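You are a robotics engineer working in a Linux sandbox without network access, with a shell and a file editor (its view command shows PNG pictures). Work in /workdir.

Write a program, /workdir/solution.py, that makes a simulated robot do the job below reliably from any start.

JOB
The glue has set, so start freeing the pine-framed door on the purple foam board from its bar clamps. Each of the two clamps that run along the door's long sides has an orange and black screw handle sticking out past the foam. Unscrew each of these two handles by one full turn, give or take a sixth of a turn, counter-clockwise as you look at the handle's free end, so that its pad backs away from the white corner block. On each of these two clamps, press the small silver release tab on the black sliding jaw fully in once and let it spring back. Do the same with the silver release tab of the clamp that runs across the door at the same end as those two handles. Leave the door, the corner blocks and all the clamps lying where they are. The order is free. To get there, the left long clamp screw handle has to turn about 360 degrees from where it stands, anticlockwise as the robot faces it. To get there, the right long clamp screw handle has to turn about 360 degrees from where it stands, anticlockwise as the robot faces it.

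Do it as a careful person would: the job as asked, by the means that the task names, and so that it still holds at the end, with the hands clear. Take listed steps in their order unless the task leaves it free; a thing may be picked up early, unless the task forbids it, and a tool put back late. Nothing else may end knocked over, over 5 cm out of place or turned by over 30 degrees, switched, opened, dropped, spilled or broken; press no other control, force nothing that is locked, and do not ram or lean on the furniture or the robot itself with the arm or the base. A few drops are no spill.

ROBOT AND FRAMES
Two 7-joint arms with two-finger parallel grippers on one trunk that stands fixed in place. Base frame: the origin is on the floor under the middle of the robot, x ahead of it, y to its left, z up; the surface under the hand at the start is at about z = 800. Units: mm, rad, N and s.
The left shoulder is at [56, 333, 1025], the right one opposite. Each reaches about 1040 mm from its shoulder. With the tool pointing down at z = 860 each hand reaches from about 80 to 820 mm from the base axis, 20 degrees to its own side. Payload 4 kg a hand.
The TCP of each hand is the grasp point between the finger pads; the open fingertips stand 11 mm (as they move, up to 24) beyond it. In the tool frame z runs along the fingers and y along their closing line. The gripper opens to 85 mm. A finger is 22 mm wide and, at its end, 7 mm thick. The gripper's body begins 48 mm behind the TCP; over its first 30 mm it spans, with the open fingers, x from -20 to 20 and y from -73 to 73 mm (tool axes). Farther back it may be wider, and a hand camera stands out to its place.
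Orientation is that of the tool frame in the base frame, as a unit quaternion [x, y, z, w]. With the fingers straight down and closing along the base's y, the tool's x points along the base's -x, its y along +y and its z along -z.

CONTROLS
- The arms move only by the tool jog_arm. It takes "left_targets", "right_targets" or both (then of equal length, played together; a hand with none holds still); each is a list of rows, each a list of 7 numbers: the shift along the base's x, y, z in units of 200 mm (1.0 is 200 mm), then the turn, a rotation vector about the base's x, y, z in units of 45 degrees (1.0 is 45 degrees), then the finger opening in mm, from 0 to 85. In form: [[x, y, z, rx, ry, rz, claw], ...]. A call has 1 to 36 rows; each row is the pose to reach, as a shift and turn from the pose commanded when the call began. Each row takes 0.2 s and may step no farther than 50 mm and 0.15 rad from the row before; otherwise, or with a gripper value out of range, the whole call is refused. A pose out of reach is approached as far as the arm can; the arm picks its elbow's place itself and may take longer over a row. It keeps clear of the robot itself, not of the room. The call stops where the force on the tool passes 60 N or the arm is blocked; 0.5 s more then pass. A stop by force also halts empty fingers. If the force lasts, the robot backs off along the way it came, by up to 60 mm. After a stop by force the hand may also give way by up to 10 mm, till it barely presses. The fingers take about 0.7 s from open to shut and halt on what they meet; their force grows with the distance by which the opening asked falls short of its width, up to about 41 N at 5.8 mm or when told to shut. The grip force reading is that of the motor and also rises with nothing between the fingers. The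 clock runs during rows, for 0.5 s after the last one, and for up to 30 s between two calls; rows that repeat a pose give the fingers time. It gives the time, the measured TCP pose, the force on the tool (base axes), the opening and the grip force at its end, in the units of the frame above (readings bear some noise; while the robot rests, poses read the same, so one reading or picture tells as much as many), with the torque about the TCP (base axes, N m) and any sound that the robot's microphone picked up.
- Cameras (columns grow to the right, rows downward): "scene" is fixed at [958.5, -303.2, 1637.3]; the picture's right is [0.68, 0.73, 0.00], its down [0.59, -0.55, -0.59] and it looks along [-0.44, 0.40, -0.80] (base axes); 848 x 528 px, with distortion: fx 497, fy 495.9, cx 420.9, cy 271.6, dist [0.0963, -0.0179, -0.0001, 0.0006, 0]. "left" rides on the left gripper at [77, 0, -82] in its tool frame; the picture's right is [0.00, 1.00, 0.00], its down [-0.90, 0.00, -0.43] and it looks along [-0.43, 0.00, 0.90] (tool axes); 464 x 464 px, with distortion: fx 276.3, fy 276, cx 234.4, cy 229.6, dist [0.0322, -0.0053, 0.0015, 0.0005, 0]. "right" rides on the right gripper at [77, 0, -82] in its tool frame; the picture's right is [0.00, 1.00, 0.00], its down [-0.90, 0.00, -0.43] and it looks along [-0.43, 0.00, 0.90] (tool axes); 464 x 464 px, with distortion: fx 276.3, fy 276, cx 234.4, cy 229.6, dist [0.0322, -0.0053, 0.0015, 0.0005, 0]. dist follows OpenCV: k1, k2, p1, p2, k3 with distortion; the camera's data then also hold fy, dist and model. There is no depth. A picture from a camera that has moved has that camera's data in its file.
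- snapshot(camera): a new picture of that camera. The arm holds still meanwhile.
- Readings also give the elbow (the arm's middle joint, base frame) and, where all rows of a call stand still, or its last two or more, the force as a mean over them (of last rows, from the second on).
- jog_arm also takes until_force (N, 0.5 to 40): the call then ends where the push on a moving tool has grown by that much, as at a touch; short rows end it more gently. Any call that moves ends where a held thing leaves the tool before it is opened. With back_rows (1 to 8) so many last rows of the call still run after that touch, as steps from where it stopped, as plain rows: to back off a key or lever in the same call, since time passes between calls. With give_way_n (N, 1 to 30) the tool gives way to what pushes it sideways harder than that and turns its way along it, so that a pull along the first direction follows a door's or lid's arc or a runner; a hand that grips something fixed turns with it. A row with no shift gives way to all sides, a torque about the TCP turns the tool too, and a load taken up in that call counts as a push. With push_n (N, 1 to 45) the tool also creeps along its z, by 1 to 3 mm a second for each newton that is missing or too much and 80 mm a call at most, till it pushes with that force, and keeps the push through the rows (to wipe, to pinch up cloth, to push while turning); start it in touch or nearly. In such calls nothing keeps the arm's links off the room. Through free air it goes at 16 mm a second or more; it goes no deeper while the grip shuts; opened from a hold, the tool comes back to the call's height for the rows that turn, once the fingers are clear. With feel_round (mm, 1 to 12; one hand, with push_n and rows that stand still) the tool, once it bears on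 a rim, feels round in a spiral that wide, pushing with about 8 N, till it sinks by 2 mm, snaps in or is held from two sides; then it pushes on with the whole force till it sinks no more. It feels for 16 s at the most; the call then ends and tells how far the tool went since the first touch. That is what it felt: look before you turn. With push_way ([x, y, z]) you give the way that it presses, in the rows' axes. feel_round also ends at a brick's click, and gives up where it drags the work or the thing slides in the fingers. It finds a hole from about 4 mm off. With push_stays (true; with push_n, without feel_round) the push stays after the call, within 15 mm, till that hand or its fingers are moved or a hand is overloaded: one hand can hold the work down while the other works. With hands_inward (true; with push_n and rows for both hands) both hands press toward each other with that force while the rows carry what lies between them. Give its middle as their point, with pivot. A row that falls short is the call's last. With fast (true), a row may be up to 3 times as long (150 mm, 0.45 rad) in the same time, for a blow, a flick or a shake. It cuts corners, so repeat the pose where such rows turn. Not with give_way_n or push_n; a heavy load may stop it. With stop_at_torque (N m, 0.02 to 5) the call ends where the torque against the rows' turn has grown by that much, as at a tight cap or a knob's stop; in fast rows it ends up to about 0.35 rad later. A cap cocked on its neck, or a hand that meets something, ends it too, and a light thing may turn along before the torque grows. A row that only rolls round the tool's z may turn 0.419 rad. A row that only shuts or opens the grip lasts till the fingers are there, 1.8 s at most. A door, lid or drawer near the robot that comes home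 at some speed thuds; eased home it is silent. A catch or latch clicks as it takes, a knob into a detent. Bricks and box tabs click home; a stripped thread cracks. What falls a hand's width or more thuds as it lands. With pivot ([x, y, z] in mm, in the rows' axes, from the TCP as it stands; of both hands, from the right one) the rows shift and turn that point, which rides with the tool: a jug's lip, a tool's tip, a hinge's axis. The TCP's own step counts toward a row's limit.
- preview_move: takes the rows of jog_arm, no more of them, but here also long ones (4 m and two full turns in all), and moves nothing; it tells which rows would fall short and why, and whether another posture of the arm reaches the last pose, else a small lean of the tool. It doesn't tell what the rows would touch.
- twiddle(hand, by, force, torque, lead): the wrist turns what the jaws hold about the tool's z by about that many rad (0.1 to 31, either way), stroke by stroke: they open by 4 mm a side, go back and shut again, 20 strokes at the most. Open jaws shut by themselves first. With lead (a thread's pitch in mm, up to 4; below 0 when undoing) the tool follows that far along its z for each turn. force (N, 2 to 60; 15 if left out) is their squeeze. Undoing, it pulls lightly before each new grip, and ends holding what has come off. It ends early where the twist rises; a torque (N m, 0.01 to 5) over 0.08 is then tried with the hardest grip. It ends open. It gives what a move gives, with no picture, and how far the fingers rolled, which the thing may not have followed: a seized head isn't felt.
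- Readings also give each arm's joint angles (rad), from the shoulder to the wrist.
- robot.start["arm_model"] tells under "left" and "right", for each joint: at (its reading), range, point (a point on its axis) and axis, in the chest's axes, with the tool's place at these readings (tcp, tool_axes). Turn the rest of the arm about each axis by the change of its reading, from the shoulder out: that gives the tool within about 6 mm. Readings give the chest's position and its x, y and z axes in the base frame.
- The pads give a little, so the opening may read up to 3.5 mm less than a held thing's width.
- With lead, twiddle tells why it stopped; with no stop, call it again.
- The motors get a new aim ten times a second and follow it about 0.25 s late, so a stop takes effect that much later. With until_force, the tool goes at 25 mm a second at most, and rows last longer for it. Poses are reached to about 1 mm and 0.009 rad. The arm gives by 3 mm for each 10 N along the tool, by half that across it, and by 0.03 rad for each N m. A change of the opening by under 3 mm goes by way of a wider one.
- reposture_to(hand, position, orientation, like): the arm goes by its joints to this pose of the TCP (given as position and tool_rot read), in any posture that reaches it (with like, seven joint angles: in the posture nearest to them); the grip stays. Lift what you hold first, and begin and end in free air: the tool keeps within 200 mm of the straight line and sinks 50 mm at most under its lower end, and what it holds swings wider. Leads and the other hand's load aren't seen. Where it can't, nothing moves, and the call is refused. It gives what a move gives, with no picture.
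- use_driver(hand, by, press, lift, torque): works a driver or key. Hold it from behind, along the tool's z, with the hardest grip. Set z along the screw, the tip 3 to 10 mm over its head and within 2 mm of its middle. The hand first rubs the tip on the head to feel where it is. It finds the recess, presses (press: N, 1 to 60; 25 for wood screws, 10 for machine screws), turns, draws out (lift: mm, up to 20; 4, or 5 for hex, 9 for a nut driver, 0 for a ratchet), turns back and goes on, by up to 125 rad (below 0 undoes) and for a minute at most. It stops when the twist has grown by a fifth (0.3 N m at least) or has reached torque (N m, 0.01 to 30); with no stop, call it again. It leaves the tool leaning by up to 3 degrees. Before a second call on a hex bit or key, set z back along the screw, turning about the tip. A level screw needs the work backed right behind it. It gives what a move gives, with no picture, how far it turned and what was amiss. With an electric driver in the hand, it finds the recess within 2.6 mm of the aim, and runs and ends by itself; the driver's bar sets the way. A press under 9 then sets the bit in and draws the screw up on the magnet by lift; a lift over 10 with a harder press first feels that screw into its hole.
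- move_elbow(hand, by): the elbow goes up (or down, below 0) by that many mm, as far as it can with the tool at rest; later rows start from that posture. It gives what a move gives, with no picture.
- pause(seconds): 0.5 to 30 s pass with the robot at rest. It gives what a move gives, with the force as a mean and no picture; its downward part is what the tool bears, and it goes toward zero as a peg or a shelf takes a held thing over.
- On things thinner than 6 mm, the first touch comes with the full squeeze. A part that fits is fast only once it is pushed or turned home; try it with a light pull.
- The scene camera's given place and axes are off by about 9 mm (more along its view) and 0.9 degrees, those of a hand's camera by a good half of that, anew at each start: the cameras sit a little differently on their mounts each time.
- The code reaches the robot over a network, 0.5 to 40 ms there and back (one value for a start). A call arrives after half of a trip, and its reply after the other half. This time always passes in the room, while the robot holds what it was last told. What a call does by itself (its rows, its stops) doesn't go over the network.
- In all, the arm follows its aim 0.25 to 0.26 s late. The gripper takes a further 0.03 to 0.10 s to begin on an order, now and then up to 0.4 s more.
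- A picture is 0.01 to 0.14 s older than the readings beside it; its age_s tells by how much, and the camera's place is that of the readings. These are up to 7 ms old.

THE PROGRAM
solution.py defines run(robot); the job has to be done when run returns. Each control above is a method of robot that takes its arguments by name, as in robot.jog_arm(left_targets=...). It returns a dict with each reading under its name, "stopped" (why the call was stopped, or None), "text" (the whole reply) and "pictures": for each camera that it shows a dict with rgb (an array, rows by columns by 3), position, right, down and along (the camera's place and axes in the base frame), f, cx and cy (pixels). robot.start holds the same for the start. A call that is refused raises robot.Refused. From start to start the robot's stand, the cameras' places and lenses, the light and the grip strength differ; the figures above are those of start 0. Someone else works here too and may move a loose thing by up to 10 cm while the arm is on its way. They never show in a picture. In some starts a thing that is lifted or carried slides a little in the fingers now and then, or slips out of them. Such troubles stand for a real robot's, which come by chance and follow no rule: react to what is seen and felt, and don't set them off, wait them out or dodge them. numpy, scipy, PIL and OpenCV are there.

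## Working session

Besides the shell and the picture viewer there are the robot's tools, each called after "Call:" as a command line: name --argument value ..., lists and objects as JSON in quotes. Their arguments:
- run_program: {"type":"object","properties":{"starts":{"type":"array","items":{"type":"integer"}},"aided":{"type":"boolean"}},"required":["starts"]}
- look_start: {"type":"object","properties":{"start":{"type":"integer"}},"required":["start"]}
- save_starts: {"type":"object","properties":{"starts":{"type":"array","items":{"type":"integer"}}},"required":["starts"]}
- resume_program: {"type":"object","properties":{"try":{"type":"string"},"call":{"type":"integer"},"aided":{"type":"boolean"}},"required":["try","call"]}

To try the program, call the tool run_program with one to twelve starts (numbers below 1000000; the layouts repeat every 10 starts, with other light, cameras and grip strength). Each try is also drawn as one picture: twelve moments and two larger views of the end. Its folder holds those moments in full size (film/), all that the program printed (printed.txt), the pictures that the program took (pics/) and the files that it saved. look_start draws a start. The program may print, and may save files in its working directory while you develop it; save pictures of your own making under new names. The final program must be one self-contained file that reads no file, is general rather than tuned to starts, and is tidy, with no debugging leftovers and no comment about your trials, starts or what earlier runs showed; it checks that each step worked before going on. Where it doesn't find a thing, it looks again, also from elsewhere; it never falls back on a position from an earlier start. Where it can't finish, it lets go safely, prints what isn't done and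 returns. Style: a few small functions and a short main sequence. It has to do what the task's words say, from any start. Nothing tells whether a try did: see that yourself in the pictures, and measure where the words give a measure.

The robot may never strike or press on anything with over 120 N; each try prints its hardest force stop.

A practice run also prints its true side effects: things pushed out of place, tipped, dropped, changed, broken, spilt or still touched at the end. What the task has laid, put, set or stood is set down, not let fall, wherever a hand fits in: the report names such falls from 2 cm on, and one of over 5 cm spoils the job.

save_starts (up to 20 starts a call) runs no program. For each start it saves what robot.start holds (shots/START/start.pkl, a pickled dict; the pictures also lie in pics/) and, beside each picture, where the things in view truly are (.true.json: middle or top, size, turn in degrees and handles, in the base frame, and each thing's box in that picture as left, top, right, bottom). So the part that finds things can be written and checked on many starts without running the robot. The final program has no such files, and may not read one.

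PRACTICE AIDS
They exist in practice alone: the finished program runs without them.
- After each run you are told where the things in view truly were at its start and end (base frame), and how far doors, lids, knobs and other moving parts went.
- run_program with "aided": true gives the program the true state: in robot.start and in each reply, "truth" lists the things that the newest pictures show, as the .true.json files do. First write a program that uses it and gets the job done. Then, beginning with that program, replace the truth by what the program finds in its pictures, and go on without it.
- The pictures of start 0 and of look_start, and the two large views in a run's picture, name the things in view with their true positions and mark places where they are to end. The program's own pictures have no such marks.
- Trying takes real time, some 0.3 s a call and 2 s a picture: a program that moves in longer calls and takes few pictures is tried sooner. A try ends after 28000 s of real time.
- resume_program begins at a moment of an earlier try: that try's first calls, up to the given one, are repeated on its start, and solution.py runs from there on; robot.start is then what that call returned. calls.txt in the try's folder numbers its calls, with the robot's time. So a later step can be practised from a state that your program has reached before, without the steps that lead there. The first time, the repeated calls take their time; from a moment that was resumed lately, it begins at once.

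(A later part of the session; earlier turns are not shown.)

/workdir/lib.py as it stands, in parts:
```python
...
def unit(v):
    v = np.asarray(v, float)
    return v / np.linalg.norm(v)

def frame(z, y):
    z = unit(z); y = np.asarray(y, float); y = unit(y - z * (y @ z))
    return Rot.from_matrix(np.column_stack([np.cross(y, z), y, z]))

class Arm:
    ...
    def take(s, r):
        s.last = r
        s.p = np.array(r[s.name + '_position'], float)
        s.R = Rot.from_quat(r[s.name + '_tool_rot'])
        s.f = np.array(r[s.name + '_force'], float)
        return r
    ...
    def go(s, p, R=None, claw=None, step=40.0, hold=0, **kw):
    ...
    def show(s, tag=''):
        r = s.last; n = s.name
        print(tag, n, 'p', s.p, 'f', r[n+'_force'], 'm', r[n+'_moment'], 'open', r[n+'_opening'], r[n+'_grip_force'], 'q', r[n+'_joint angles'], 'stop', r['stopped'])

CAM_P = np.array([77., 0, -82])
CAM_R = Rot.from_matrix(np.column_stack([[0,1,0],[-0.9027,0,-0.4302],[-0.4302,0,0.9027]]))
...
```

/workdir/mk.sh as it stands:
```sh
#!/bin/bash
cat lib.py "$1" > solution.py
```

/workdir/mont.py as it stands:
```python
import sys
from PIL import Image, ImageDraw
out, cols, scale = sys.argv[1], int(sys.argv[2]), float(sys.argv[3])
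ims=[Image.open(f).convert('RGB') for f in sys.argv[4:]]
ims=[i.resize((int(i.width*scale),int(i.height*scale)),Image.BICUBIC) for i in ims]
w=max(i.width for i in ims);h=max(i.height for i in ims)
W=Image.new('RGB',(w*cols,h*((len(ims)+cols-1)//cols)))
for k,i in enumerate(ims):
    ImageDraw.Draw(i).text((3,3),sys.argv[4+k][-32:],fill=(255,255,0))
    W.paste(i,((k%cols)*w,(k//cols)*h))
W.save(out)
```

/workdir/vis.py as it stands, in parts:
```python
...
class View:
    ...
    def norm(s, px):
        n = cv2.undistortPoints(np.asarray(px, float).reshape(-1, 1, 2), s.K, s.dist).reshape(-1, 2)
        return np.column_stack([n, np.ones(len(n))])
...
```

View /workdir/v/m.png

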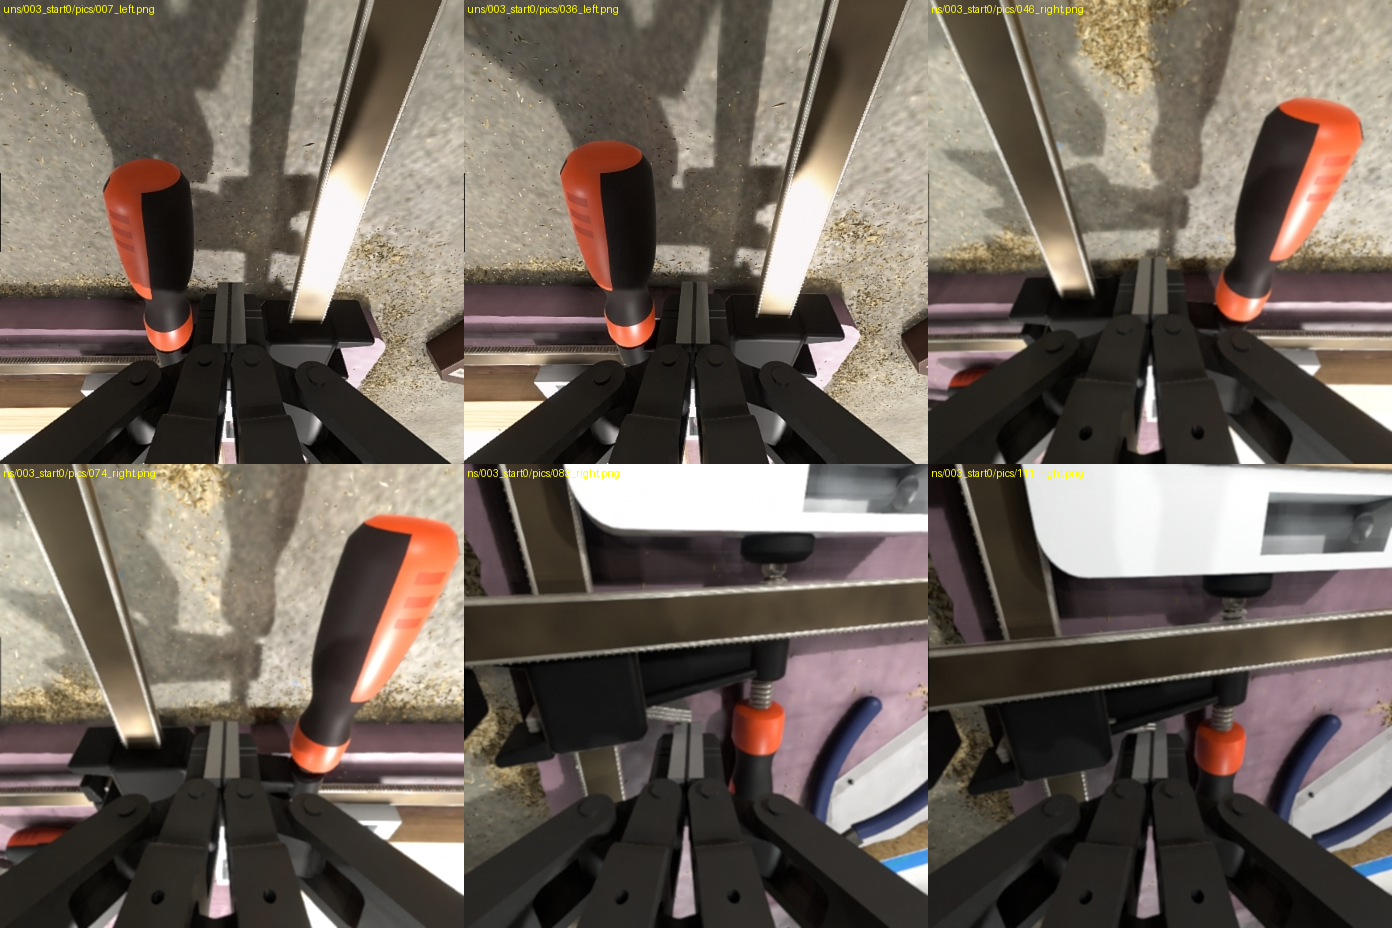

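```bash
cd /workdir; cat > e3.py <<'EOF'

UP = np.array([0, 0, 1.])
def now(r, key):
    return [(t['now'], t['centre']) for t in r.get('truth', []) if key in t['name']]
def heard(r):
    return [l for l in r['text'].split('\n') if 'hear' in l]

def run(robot):
    np.set_printoptions(precision=1, suppress=True)
    L, R = Arm(robot, 'left'), Arm(robot, 'right')
    def pinch(a, far, side, key):
        t = np.radians(7)
        Q = frame([np.sin(t), 0, -np.cos(t)], [-side, 0, 0])
        z = Q.apply([0, 0, 1]); c = np.array([np.cos(t), 0, np.sin(t)])
        w = 48
        p = np.array(far) - 22.5 * z - c * (w / 2 - 5)
        a.go(p + [0, 0, 70], Q, claw=w); a.go(p + [0, 0, 70], Q, hold=2); a.show('above')
        robot.snapshot(camera=a.name)
        a.go(p, Q, step=10, until_force=5); a.go(p, Q, hold=2); a.show('down'); print(p)
        p0 = a.p.copy()
        s = robot.snapshot(camera=a.name)
        for nw, d in ((40, -1), (36, 2), (32, 2), (28, 2), (24, 2), (20, 0), (28, -2), (36, -4), (48, -2)):
            row = [*(c * d / 200), 0, 0, 0, nw]
            r = a.take(robot.jog_arm(**{a.name + '_targets': [row] * 4}))
            print(nw, a.p - p0, a.f, r[a.name + '_opening'], r[a.name + '_grip_force'], r['stopped'], now(r, key + ' clutch'), now(r, key + ' slid'), heard(r))
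        a.claw = 48
        a.go(p + [0, 0, 100], Q)
    def turn(a, g, axis, phi0, phi1, key):
        axis = unit(axis); al = np.radians(25)
        Q0 = frame(axis * np.sin(al) - UP * np.cos(al), -np.cross(UP, axis))
        def pose(phi):
            Q = Rot.from_rotvec(-axis * np.radians(phi)) * Q0
            return np.array(g) - Q.apply([0, 0, 10]), Q
        p, Q = pose(0)
        a.go(p + [0, 0, 80], Q, claw=48); robot.snapshot(camera=a.name)
        a.go(p, Q, step=15, until_force=6); a.show('down')
        def swing(f0, f1, claw):
            p, Q = pose(f0)
            n = int(np.ceil(abs(f1 - f0) / 7))
            rows = []
            for k in range(1, n + 1):
                p1, Q1 = pose(f0 + (f1 - f0) * k / n)
                rows.append([*((p1 - p) / 200), *((Q1 * Q.inv()).as_rotvec() / (np.pi / 4)), claw])
            return a.take(robot.jog_arm(**{a.name + '_targets': rows + [rows[-1]] * 2}))
        cur = 0
        for k in range(6):
            swing(cur, phi0, 48); a.go(*pose(phi0), hold=1); a.show('back')
            if k == 0: robot.snapshot(camera=a.name)
            r = a.go(a.p, claw=0, hold=3); a.show('grip')
            r = swing(phi0, phi1, 0); a.show('turned'); print(now(r, key), heard(r))
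            if k == 0: robot.snapshot(camera=a.name)
            r = a.go(a.p, claw=48, hold=2); print(now(r, key))
            cur = phi1
            swing(cur, 0, 48); cur = 0
            robot.snapshot(camera=a.name)
        a.go(a.p + [0, 0, 100])
    L.go([560, 280, 1000])
    pinch(L, [720, 259, 850], 1, 'left long clamp')
    turn(L, [622, 234, 852], [1, -0.06, 0], -50, 10, 'left long clamp screw')
    L.go([500, 450, 1050])
    pinch(R, [730, -119, 850], -1, 'right long clamp')
    turn(R, [627, -75.5, 852], [1, -0.07, 0], -10, 50, 'right long clamp screw')
EOF
./mk.sh e3.py
```

```text
(no output)
```

Call:
run_program --starts '[0]' --aided true

```text
start 0: the program ran to its end; ended at 185 s after 130 calls; force stops 0; side effects: none; picture: runs/004_start0/film.png
truly, at the start (base frame, mm): left long clamp screw handle middle [651.0, 232.0, 852.0], turned to 0.0 degrees (shut -3888.0, open 216.0); right long clamp screw handle middle [656.0, -77.0, 852.0], turned to -0.0 degrees (shut -3024.0, open 1080.0); left long clamp clutch tab middle [689.0, 267.0, 853.0], turned to -0.0 degrees (shut 0.0, open 9.0); right long clamp clutch tab middle [700.0, -127.0, 853.0], turned to -0.0 degrees (shut 0.0, open 9.0); near cross clamp clutch tab middle [795.0, -193.0, 837.0], turned to -0.0 degrees (shut 0.0, open 9.0); steel nail middle [565.0, 660.0, 846.0], slid to 0.0 (shut -12.0, open 20.0); right long clamp sliding jaw middle [715.0, -142.0, 853.0], slid to 871.4 (shut 68.0, open 1000.0); pine scrap middle [590.0, -280.0, 809.0], turned -20.0 degrees; pine block with nails middle [565.0, 720.0, 819.0], turned -90.0 degrees; copper nail middle [565.0, 790.0, 846.0], slid to 0.0 (shut -12.0, open 20.0); right long clamp swivel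 pad middle [762.0, -85.0, 852.0], slid to -0.0 (shut -21.0, open 8.0); near cross clamp sliding jaw middle [779.0, -178.0, 837.0], slid to 458.2 (shut 68.0, open 1000.0); near cross clamp middle [799.0, -225.0, 837.0], turned -90.0 degrees; battery pack middle [525.0, -406.0, 826.0], turned -90.0 degrees; corner block middle [834.0, -72.0, 838.0], turned 0.0 degrees; cordless driver middle [618.0, -410.0, 826.0], turned -90.0 degrees
truly, at the end (base frame, mm): left long clamp screw handle middle [651.0, 232.0, 852.0], turned to 0.0 degrees (shut -3888.0, open 216.0); right long clamp screw handle middle [651.0, -77.0, 852.0], turned to -362.5 degrees (shut -3024.0, open 1080.0); left long clamp clutch tab middle [689.0, 267.0, 853.0], turned to -0.0 degrees (shut 0.0, open 9.0); right long clamp clutch tab middle [697.0, -127.0, 853.0], turned to -0.0 degrees (shut 0.0, open 9.0); near cross clamp clutch tab middle [795.0, -193.0, 837.0], turned to -0.0 degrees (shut 0.0, open 9.0); right long clamp sliding jaw middle [712.0, -142.0, 853.0], slid to 873.0 (shut 68.0, open 1000.0); right long clamp swivel pad middle [757.0, -85.0, 852.0], slid to -2.5 (shut -21.0, open 8.0); near cross clamp middle [799.0, -225.0, 837.0], turned -90.0 degrees; near cross clamp sliding jaw middle [779.0, -179.0, 837.0], slid to 458.3 (shut 68.0, open 1000.0); corner block middle [834.0, -72.0, 838.0], turned 0.0 degrees; near cross clamp swivel pad middle [836.0, -136.0, 837.0], slid to 0.0 (shut -15.0, open 14.0); pine scrap middle [590.0, -280.0, 809.0], turned -20.0 degrees; near cross clamp screw handle middle [836.0, -240.0, 837.0], turned to 0.0 degrees (shut -2131.0, open 1973.0); left long clamp sliding jaw middle [704.0, 284.0, 853.0], slid to 876.5 (shut 68.0, open 1000.0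); jig right wing cam middle [763.0, 464.0, 833.0], turned to 0.0 degrees (shut 0.0, open 80.0); driver direction switch middle [692.0, -387.0, 826.0], slid to 0.0 (shut 0.0, open 14.0)
truly, parts that move: left long clamp screw handle turns from -3888 (shut) to 216 (open) degrees: 0 at the start, 0 to 0 on the way, 0 at the end; right long clamp screw handle turns from -3024 (shut) to 1080 (open) degrees: -0 at the start, -362.5 to 0.3 on the way, -362.5 at the end; left long clamp clutch tab turns from 0 (shut) to 9 (open) degrees: -0 at the start, -0 to -0 on the way, -0 at the end; right long clamp clutch tab turns from 0 (shut) to 9 (open) degrees: -0 at the start, -0 to 9 on the way, -0 at the end; near cross clamp clutch tab turns from 0 (shut) to 9 (open) degrees: -0 at the start, -0 to -0 on the way, -0 at the end; steel nail slides from -12 (shut) to 20 (open) mm: 0 at the start, 0 to 0 on the way, 0 at the end; right long clamp sliding jaw slides from 68 (shut) to 1000 (open) mm: 871.4 at the start, 871.4 to 873.7 on the way, 873 at the end; copper nail slides from -12 (shut) to 20 (open) mm: 0 at the start, 0 to 0 on the way, 0 at the end
17] stop None
grip right p [623.2 -76.3 860.7] f [1.2, 1.7, 0.6] m [0.02, 0.01, 0.01] open 26.5 41.2 q [0.555, 0.654, 0.15, 1.705, -0.058, 0.321, -0.517] stop None
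turned right p [622.9 -69.4 857.9] f [-1.2, -0.9, 2.3] m [-0.06, 0.2, -0.25] open 26.5 40.7 q [1.049, 1.216, 0.625, 0.927, 0.335, 1.37, -0.698] stop None
[(-121.4, [652.0, -78.0, 852.0])] []
[(-121.3, [652.0, -78.0, 852.0])]
back right p [622.4 -76.5 861.7] f [1.0, 0.0, -0.5] m [0.0, -0.01, -0.01] open 48.5 0.0 q [0.562, 0.653, 0.157, 1.7, -0.054, 0.333, -0.52] stop None
grip right p [622.3 -76.7 861.6] f [-1.2, -0.6, 1.0] m [-0.02, 0.03, -0.03] open 26.4 41.1 q [0.562, 0.653, 0.157, 1.7, -0.054, 0.333, -0.52] stop None
turned right p [622.6 -67.9 858.5] f [-1.4, -0.8, -0.2] m [-0.01, 0.2, -0.24] open 26.4 41.0 q [1.051, 1.215, 0.625, 0.927, 0.333, 1.372, -0.7] stop None
[(-181.2, [652.0, -77.0, 852.0])] []
[(-181.2, [652.0, -77.0, 852.0])]
back right p [622.6 -77.6 861.1] f [0.6, -0.1, -0.9] m [0.03, 0.0, 0.02] open 48.3 0.1 q [0.557, 0.654, 0.154, 1.703, -0.052, 0.328, -0.518] stop None
grip right p [621.9 -76.8 860.9] f [-2.1, 2.1, 0.5] m [-0.02, 0.02, -0.03] open 26.5 40.9 q [0.56, 0.653, 0.154, 1.705, -0.052, 0.328, -0.518] stop None
turned right p [622.  -68.6 858.1] f [0.6, 0.9, 0.6] m [-0.02, 0.21, -0.23] open 26.5 40.6 q [1.058, 1.216, 0.644, 0.932, 0.318, 1.367, -0.691] stop None
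[(-241.6, [652.0, -78.0, 853.0])] []
[(-241.6, [652.0, -78.0, 852.0])]
back right p [622.4 -76.9 860.4] f [-0.3, 0.5, -0.2] m [0.0, 0.02, -0.01] open 48.3 0.0 q [0.574, 0.656, 0.173, 1.705, -0.072, 0.328, -0.508] stop None
grip right p [622.9 -77.1 860.6] f [0.5, 0.1, 0.6] m [-0.01, -0.05, 0.0] open 26.4 40.7 q [0.564, 0.656, 0.162, 1.702, -0.075, 0.332, -0.501] stop None
turned right p [622.9 -70.1 857.9] f [-1.9, -0.6, 1.0] m [-0.01, 0.05, -0.27] open 26.4 41.1 q [1.051, 1.218, 0.634, 0.925, 0.323, 1.374, -0.695] stop None
[(-302.7, [651.0, -79.0, 852.0])] []
[(-302.6, [651.0, -79.0, 852.0])]
back right p [622.3 -77.  860.2] f [0.5, -0.1, 0.1] m [-0.01, -0.04, 0.02] open 48.7 0.1 q [0.569, 0.656, 0.175, 1.7, -0.103, 0.335, -0.476] stop None
grip right p [622.2 -77.2 860.2] f [-0.7, -0.3, 0.5] m [-0.01, 0.0, 0.0] open 26.4 40.9 q [0.569, 0.656, 0.175, 1.7, -0.103, 0.335, -0.476] stop None
turned right p [622.6 -68.7 858. ] f [1.2, 0.4, -0.4] m [-0.05, 0.2, -0.27] open 25.9 40.7 q [1.056, 1.22, 0.653, 0.923, 0.304, 1.372, -0.686] stop None
[(-362.5, [651.0, -77.0, 853.0])] []
[(-362.5, [651.0, -77.0, 852.0])]
```

```bash
cd /workdir; head -12 runs/004_start0/printed.txt | cut -c1-170; echo ...; grep -A19 'above right' runs/004_start0/printed.txt | cut -c1-190; python3 mont.py v/m.png 4 0.8 $(ls runs/004_start0/pics/*_right.png | grep -v 000_)
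```

```text
above left p [613.6 272.5 975.8] f [0.1, -0.8, -0.3] m [-0.01, -0.01, 0.0] open 48.4 0.1 q [0.658, 1.281, 2.018, 1.283, -1.454, 2.046, -3.056] stop None
down left p [612.8 271.3 975. ] f [-0.5, 0.0, -0.7] m [-0.01, 0.0, 0.0] open 48.4 0.1 q [0.661, 1.283, 2.018, 1.288, -1.452, 2.044, -3.054] stop None
[698.4 259.  870. ]
40 [-1.1  0.3  0. ] [-0.2  0.1 -0.4] 40.3 0.0 None [(-0.0, [689.0, 267.0, 853.0])] [(876.5, [704.0, 284.0, 853.0])] []
36 [1.  0.4 0.3] [ 0.1  0.7 -0.9] 36.5 0.1 None [(-0.0, [689.0, 267.0, 853.0])] [(876.5, [704.0, 284.0, 853.0])] []
32 [2.4 0.8 0.3] [-1.  -0.4  0. ] 32.4 0.0 None [(-0.0, [689.0, 267.0, 853.0])] [(876.5, [704.0, 284.0, 853.0])] []
28 [3.7 1.3 0. ] [ 0.9 -0.2 -0.2] 28.4 0.0 None [(-0.0, [689.0, 267.0, 853.0])] [(876.5, [704.0, 284.0, 853.0])] []
24 [3.7 1.3 0.1] [ 0.1 -0.6 -0.3] 24.5 0.1 None [(-0.0, [689.0, 267.0, 853.0])] [(876.5, [704.0, 284.0, 853.0])] []
20 [3.7 1.4 0.1] [0.2 0.  0.4] 20.6 0.0 None [(-0.0, [689.0, 267.0, 853.0])] [(876.5, [704.0, 284.0, 853.0])] []
28 [1.5 1.5 0.3] [0.7 0.4 0.1] 28.5 0.0 None [(-0.0, [689.0, 267.0, 853.0])] [(876.5, [704.0, 284.0, 853.0])] []
36 [-3.   1.4 -1. ] [-0.5  0.1 -0.5] 36.3 0.0 None [(-0.0, [689.0, 267.0, 853.0])] [(876.5, [704.0, 284.0, 853.0])] []
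48 [-4.9  1.2 -0.9] [ 0. -1. -1.] 48.8 0.1 None [(-0.0, [689.0, 267.0, 853.0])] [(876.5, [704.0, 284.0, 853.0])] []
...
above right p [ 707.6 -119.   939.5] f [0.0, 0.3, -0.6] m [0.01, 0.05, -0.01] open 48.2 0.0 q [0.272, 0.918, -0.18, 0.773, 0.195, 1.342, 1.162] stop None
down right p [ 708.7 -119.1  869.5] f [0.1, -0.4, -0.2] m [-0.02, 0.01, 0.02] open 48.2 0.0 q [0.265, 0.974, -0.176, 0.885, 0.204, 1.185, 1.143] stop None
[ 708.4 -119.   870. ]
40 [ 0.6 -0.4  0.8] [ 3.7  0.6 -0.6] 40.8 2.0 None [(-0.0, [699.0, -127.0, 853.0])] [(871.7, [714.0, -142.0, 853.0])] []
36 [ 1.1 -0.8  1.3] [2.9 0.8 0.5] 37.4 7.0 None [(1.2, [699.0, -128.0, 853.0])] [(871.7, [713.0, -142.0, 853.0])] []
32 [ 1.4 -0.6  1.5] [-2.6  1.   2.1] 33.7 6.4 None [(5.7, [701.0, -128.0, 853.0])] [(873.7, [712.0, -142.0, 853.0])] ['heard: click, click']
28 [ 3.1 -0.9  1.8] [-1.5  2.2  1.6] 30.8 15.3 None [(9.0, [703.0, -128.0, 853.0])] [(873.4, [712.0, -142.0, 853.0])] []
24 [ 4.  -0.7  1.9] [-4.2  1.1  3.8] 30.3 38.5 None [(9.0, [704.0, -128.0, 853.0])] [(872.9, [712.0, -142.0, 853.0])] []
20 [ 4.2 -0.8  1.9] [-3.   0.6  3.3] 30.3 38.6 None [(9.0, [704.0, -128.0, 853.0])] [(872.7, [713.0, -142.0, 853.0])] []
28 [ 4.2 -0.8  1.8] [-1.8  1.2  4.6] 30.9 14.5 None [(9.0, [704.0, -128.0, 853.0])] [(872.6, [713.0, -142.0, 853.0])] []
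36 [ 0.7 -1.4 -0.3] [0.2 1.4 2.8] 37.5 5.0 None [(1.4, [699.0, -128.0, 853.0])] [(872.8, [713.0, -142.0, 853.0])] []
48 [-2.  -1.  -0.4] [-0.1 -0.3 -0.3] 48.4 0.0 None [(-0.0, [698.0, -128.0, 853.0])] [(872.8, [713.0, -142.0, 853.0])] []
down right p [622.8 -75.  861.4] f [-0.3, 0.0, -0.1] m [-0.01, -0.01, -0.04] open 48.4 0.0 q [0.749, 0.705, 0.326, 1.604, 0.072, 0.494, -0.66] stop None
back right p [622.5 -76.4 860.7] f [-0.5, 0.9, -0.6] m [0.05, -0.03, 0.0] open 48.4 0.1 q [0.55, 0.653, 0.138, 1.71, -0.026, 0.312, -0.541] stop None
grip right p [622.4 -76.7 860.8] f [-0.7, -0.6, 0.3] m [-0.02, 0.03, -0.06] open 27.3 40.7 q [0.55, 0.653, 0.14, 1.71, -0.026, 0.314, -0.543] stop None
turned right p [622.3 -68.1 858.2] f [-2.9, -0.3, -0.6] m [0.01, 0.04, -0.33] open 26.5 40.7 q [1.044, 1.211, 0.602, 0.925, 0.353, 1.377, -0.712] stop None
[(-60.6, [653.0, -77.0, 853.0])] []
[(-60.6, [653.0, -77.0, 852.0])]
back right p [622.8 -76.7 860.4] f [-0.6, 0.1, -0.5] m [0.02, -0.03, -0.02] open 48.5 0.0 q [0.555, 0.654, 0.15, 1.707, -0.056, 0.321, -0.517] stop None
grip right p [623.2 -76.3 860.7] f [1.2, 1.7, 0.6] m [0.02, 0.01, 0.01] open 26.5 41.2 q [0.555, 0.654, 0.15, 1.705, -0.058, 0.321, -0.517] stop None
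```

View /workdir/v/m.png

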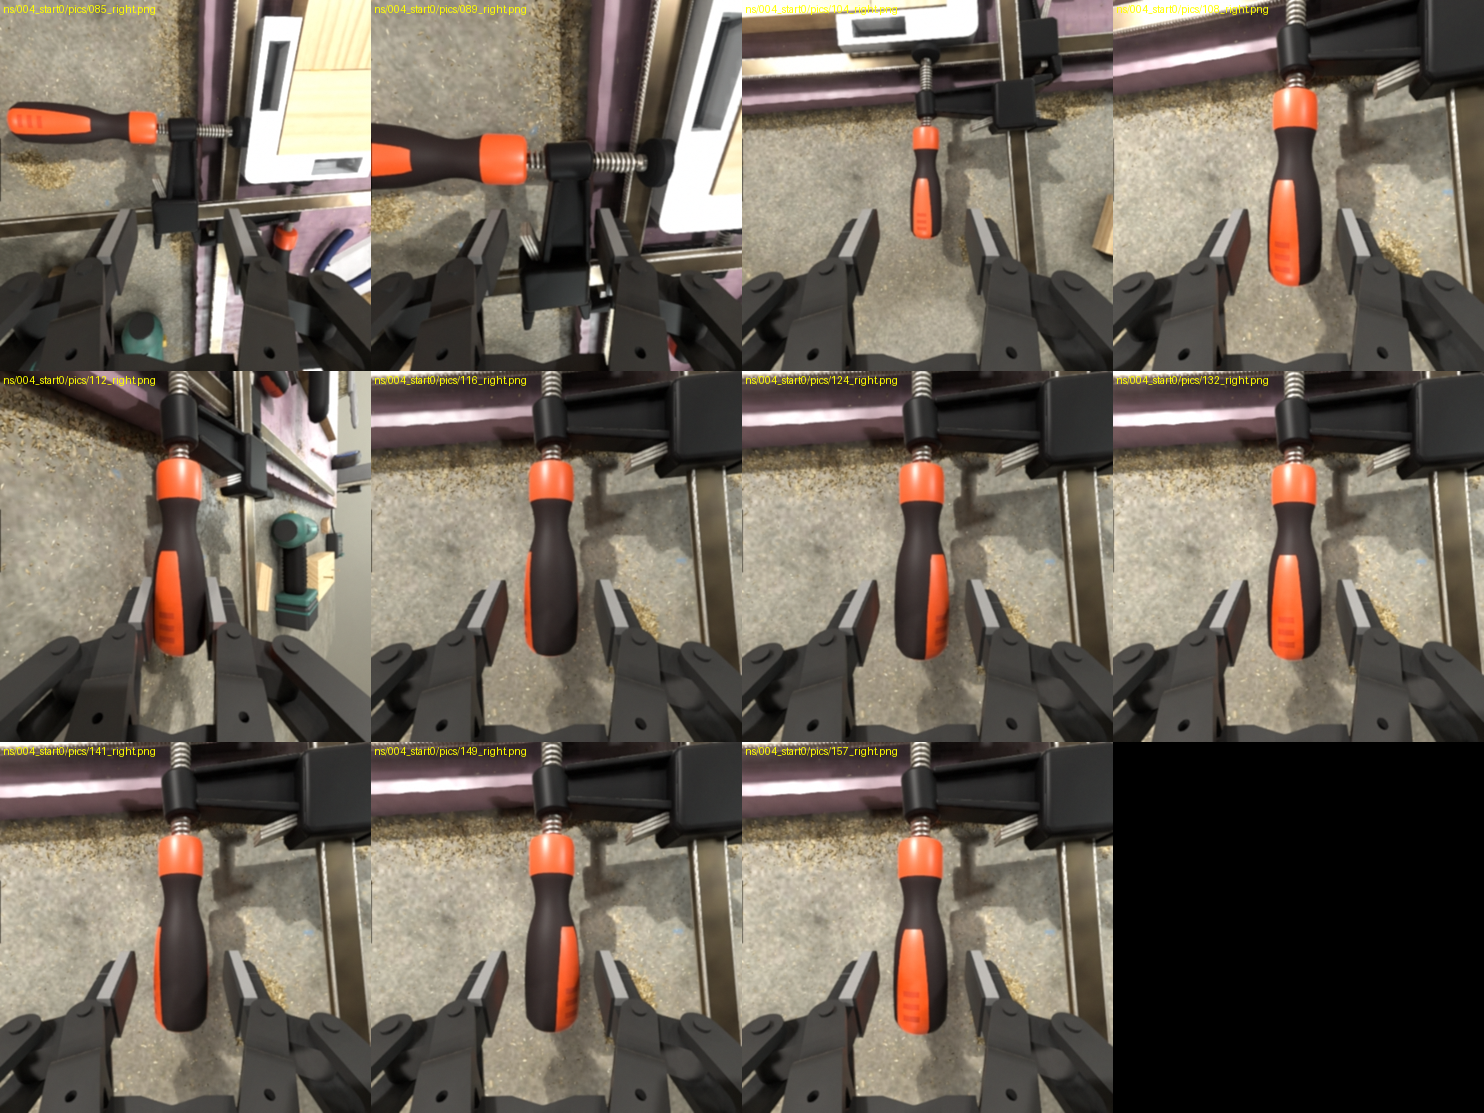

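```bash
cd /workdir; cat > e4.py <<'EOF'

UP = np.array([0, 0, 1.])
def hand_rot(spin, pitch, lean=0):
    return Rot.from_euler('zyx', [-spin, -pitch, -lean], degrees=True) * Rot.from_quat([0, 1, 0, 0])
def aim(Q, target, dist):
    return np.array(target) - Q.apply(CAM_P + CAM_R.apply([0, 0, dist]))
def run(robot):
    np.set_printoptions(precision=1, suppress=True)
    T = {t['name']: np.array(t['centre']) for t in robot.start['truth']}
    off = T['left long clamp screw handle'] - [651, 232, 852] if 'left long clamp screw handle' in T else T['right long clamp screw handle'] - [656, -77, 852]
    L, R = Arm(robot, 'left'), Arm(robot, 'right')
    def look(a, Q, target, dist):
        p = aim(Q, target + off, dist)
        a.go(p, Q, hold=1)
        if np.linalg.norm(a.p - p) > 4: a.show(str(p))
        robot.snapshot(camera=a.name)
    R.go([420, -480, 1060])
    for a, c, jaw, side in ((L, [660, 232, 852], [695, 270, 852], 1), (R, [665, -77, 852], [705, -125, 852], -1)):
        c = np.array(c); jaw = np.array(jaw)
        t = c + [-40, 0, 0]
        look(a, hand_rot(0, 5), t, 250)
        look(a, hand_rot(90, 12, 0), t, 250)
        look(a, hand_rot(180, 45, 0), t, 250)
        look(a, hand_rot(180, 22, -side * 22), t, 240)
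        look(a, hand_rot(180, 25, 0), c, 220)
        look(a, hand_rot(180, 25, 0), jaw, 180)
        if a is L:
            a.go([420, 520, 1060])
    look(R, hand_rot(180, 25, 0), np.array([800, -205, 837]), 195)
    look(R, hand_rot(180, 25, 20), np.array([800, -205, 837]), 205)
    look(R, hand_rot(180, 40, 0), np.array([800, -205, 837]), 205)
EOF
./mk.sh e4.py
```

```text
(no output)
```

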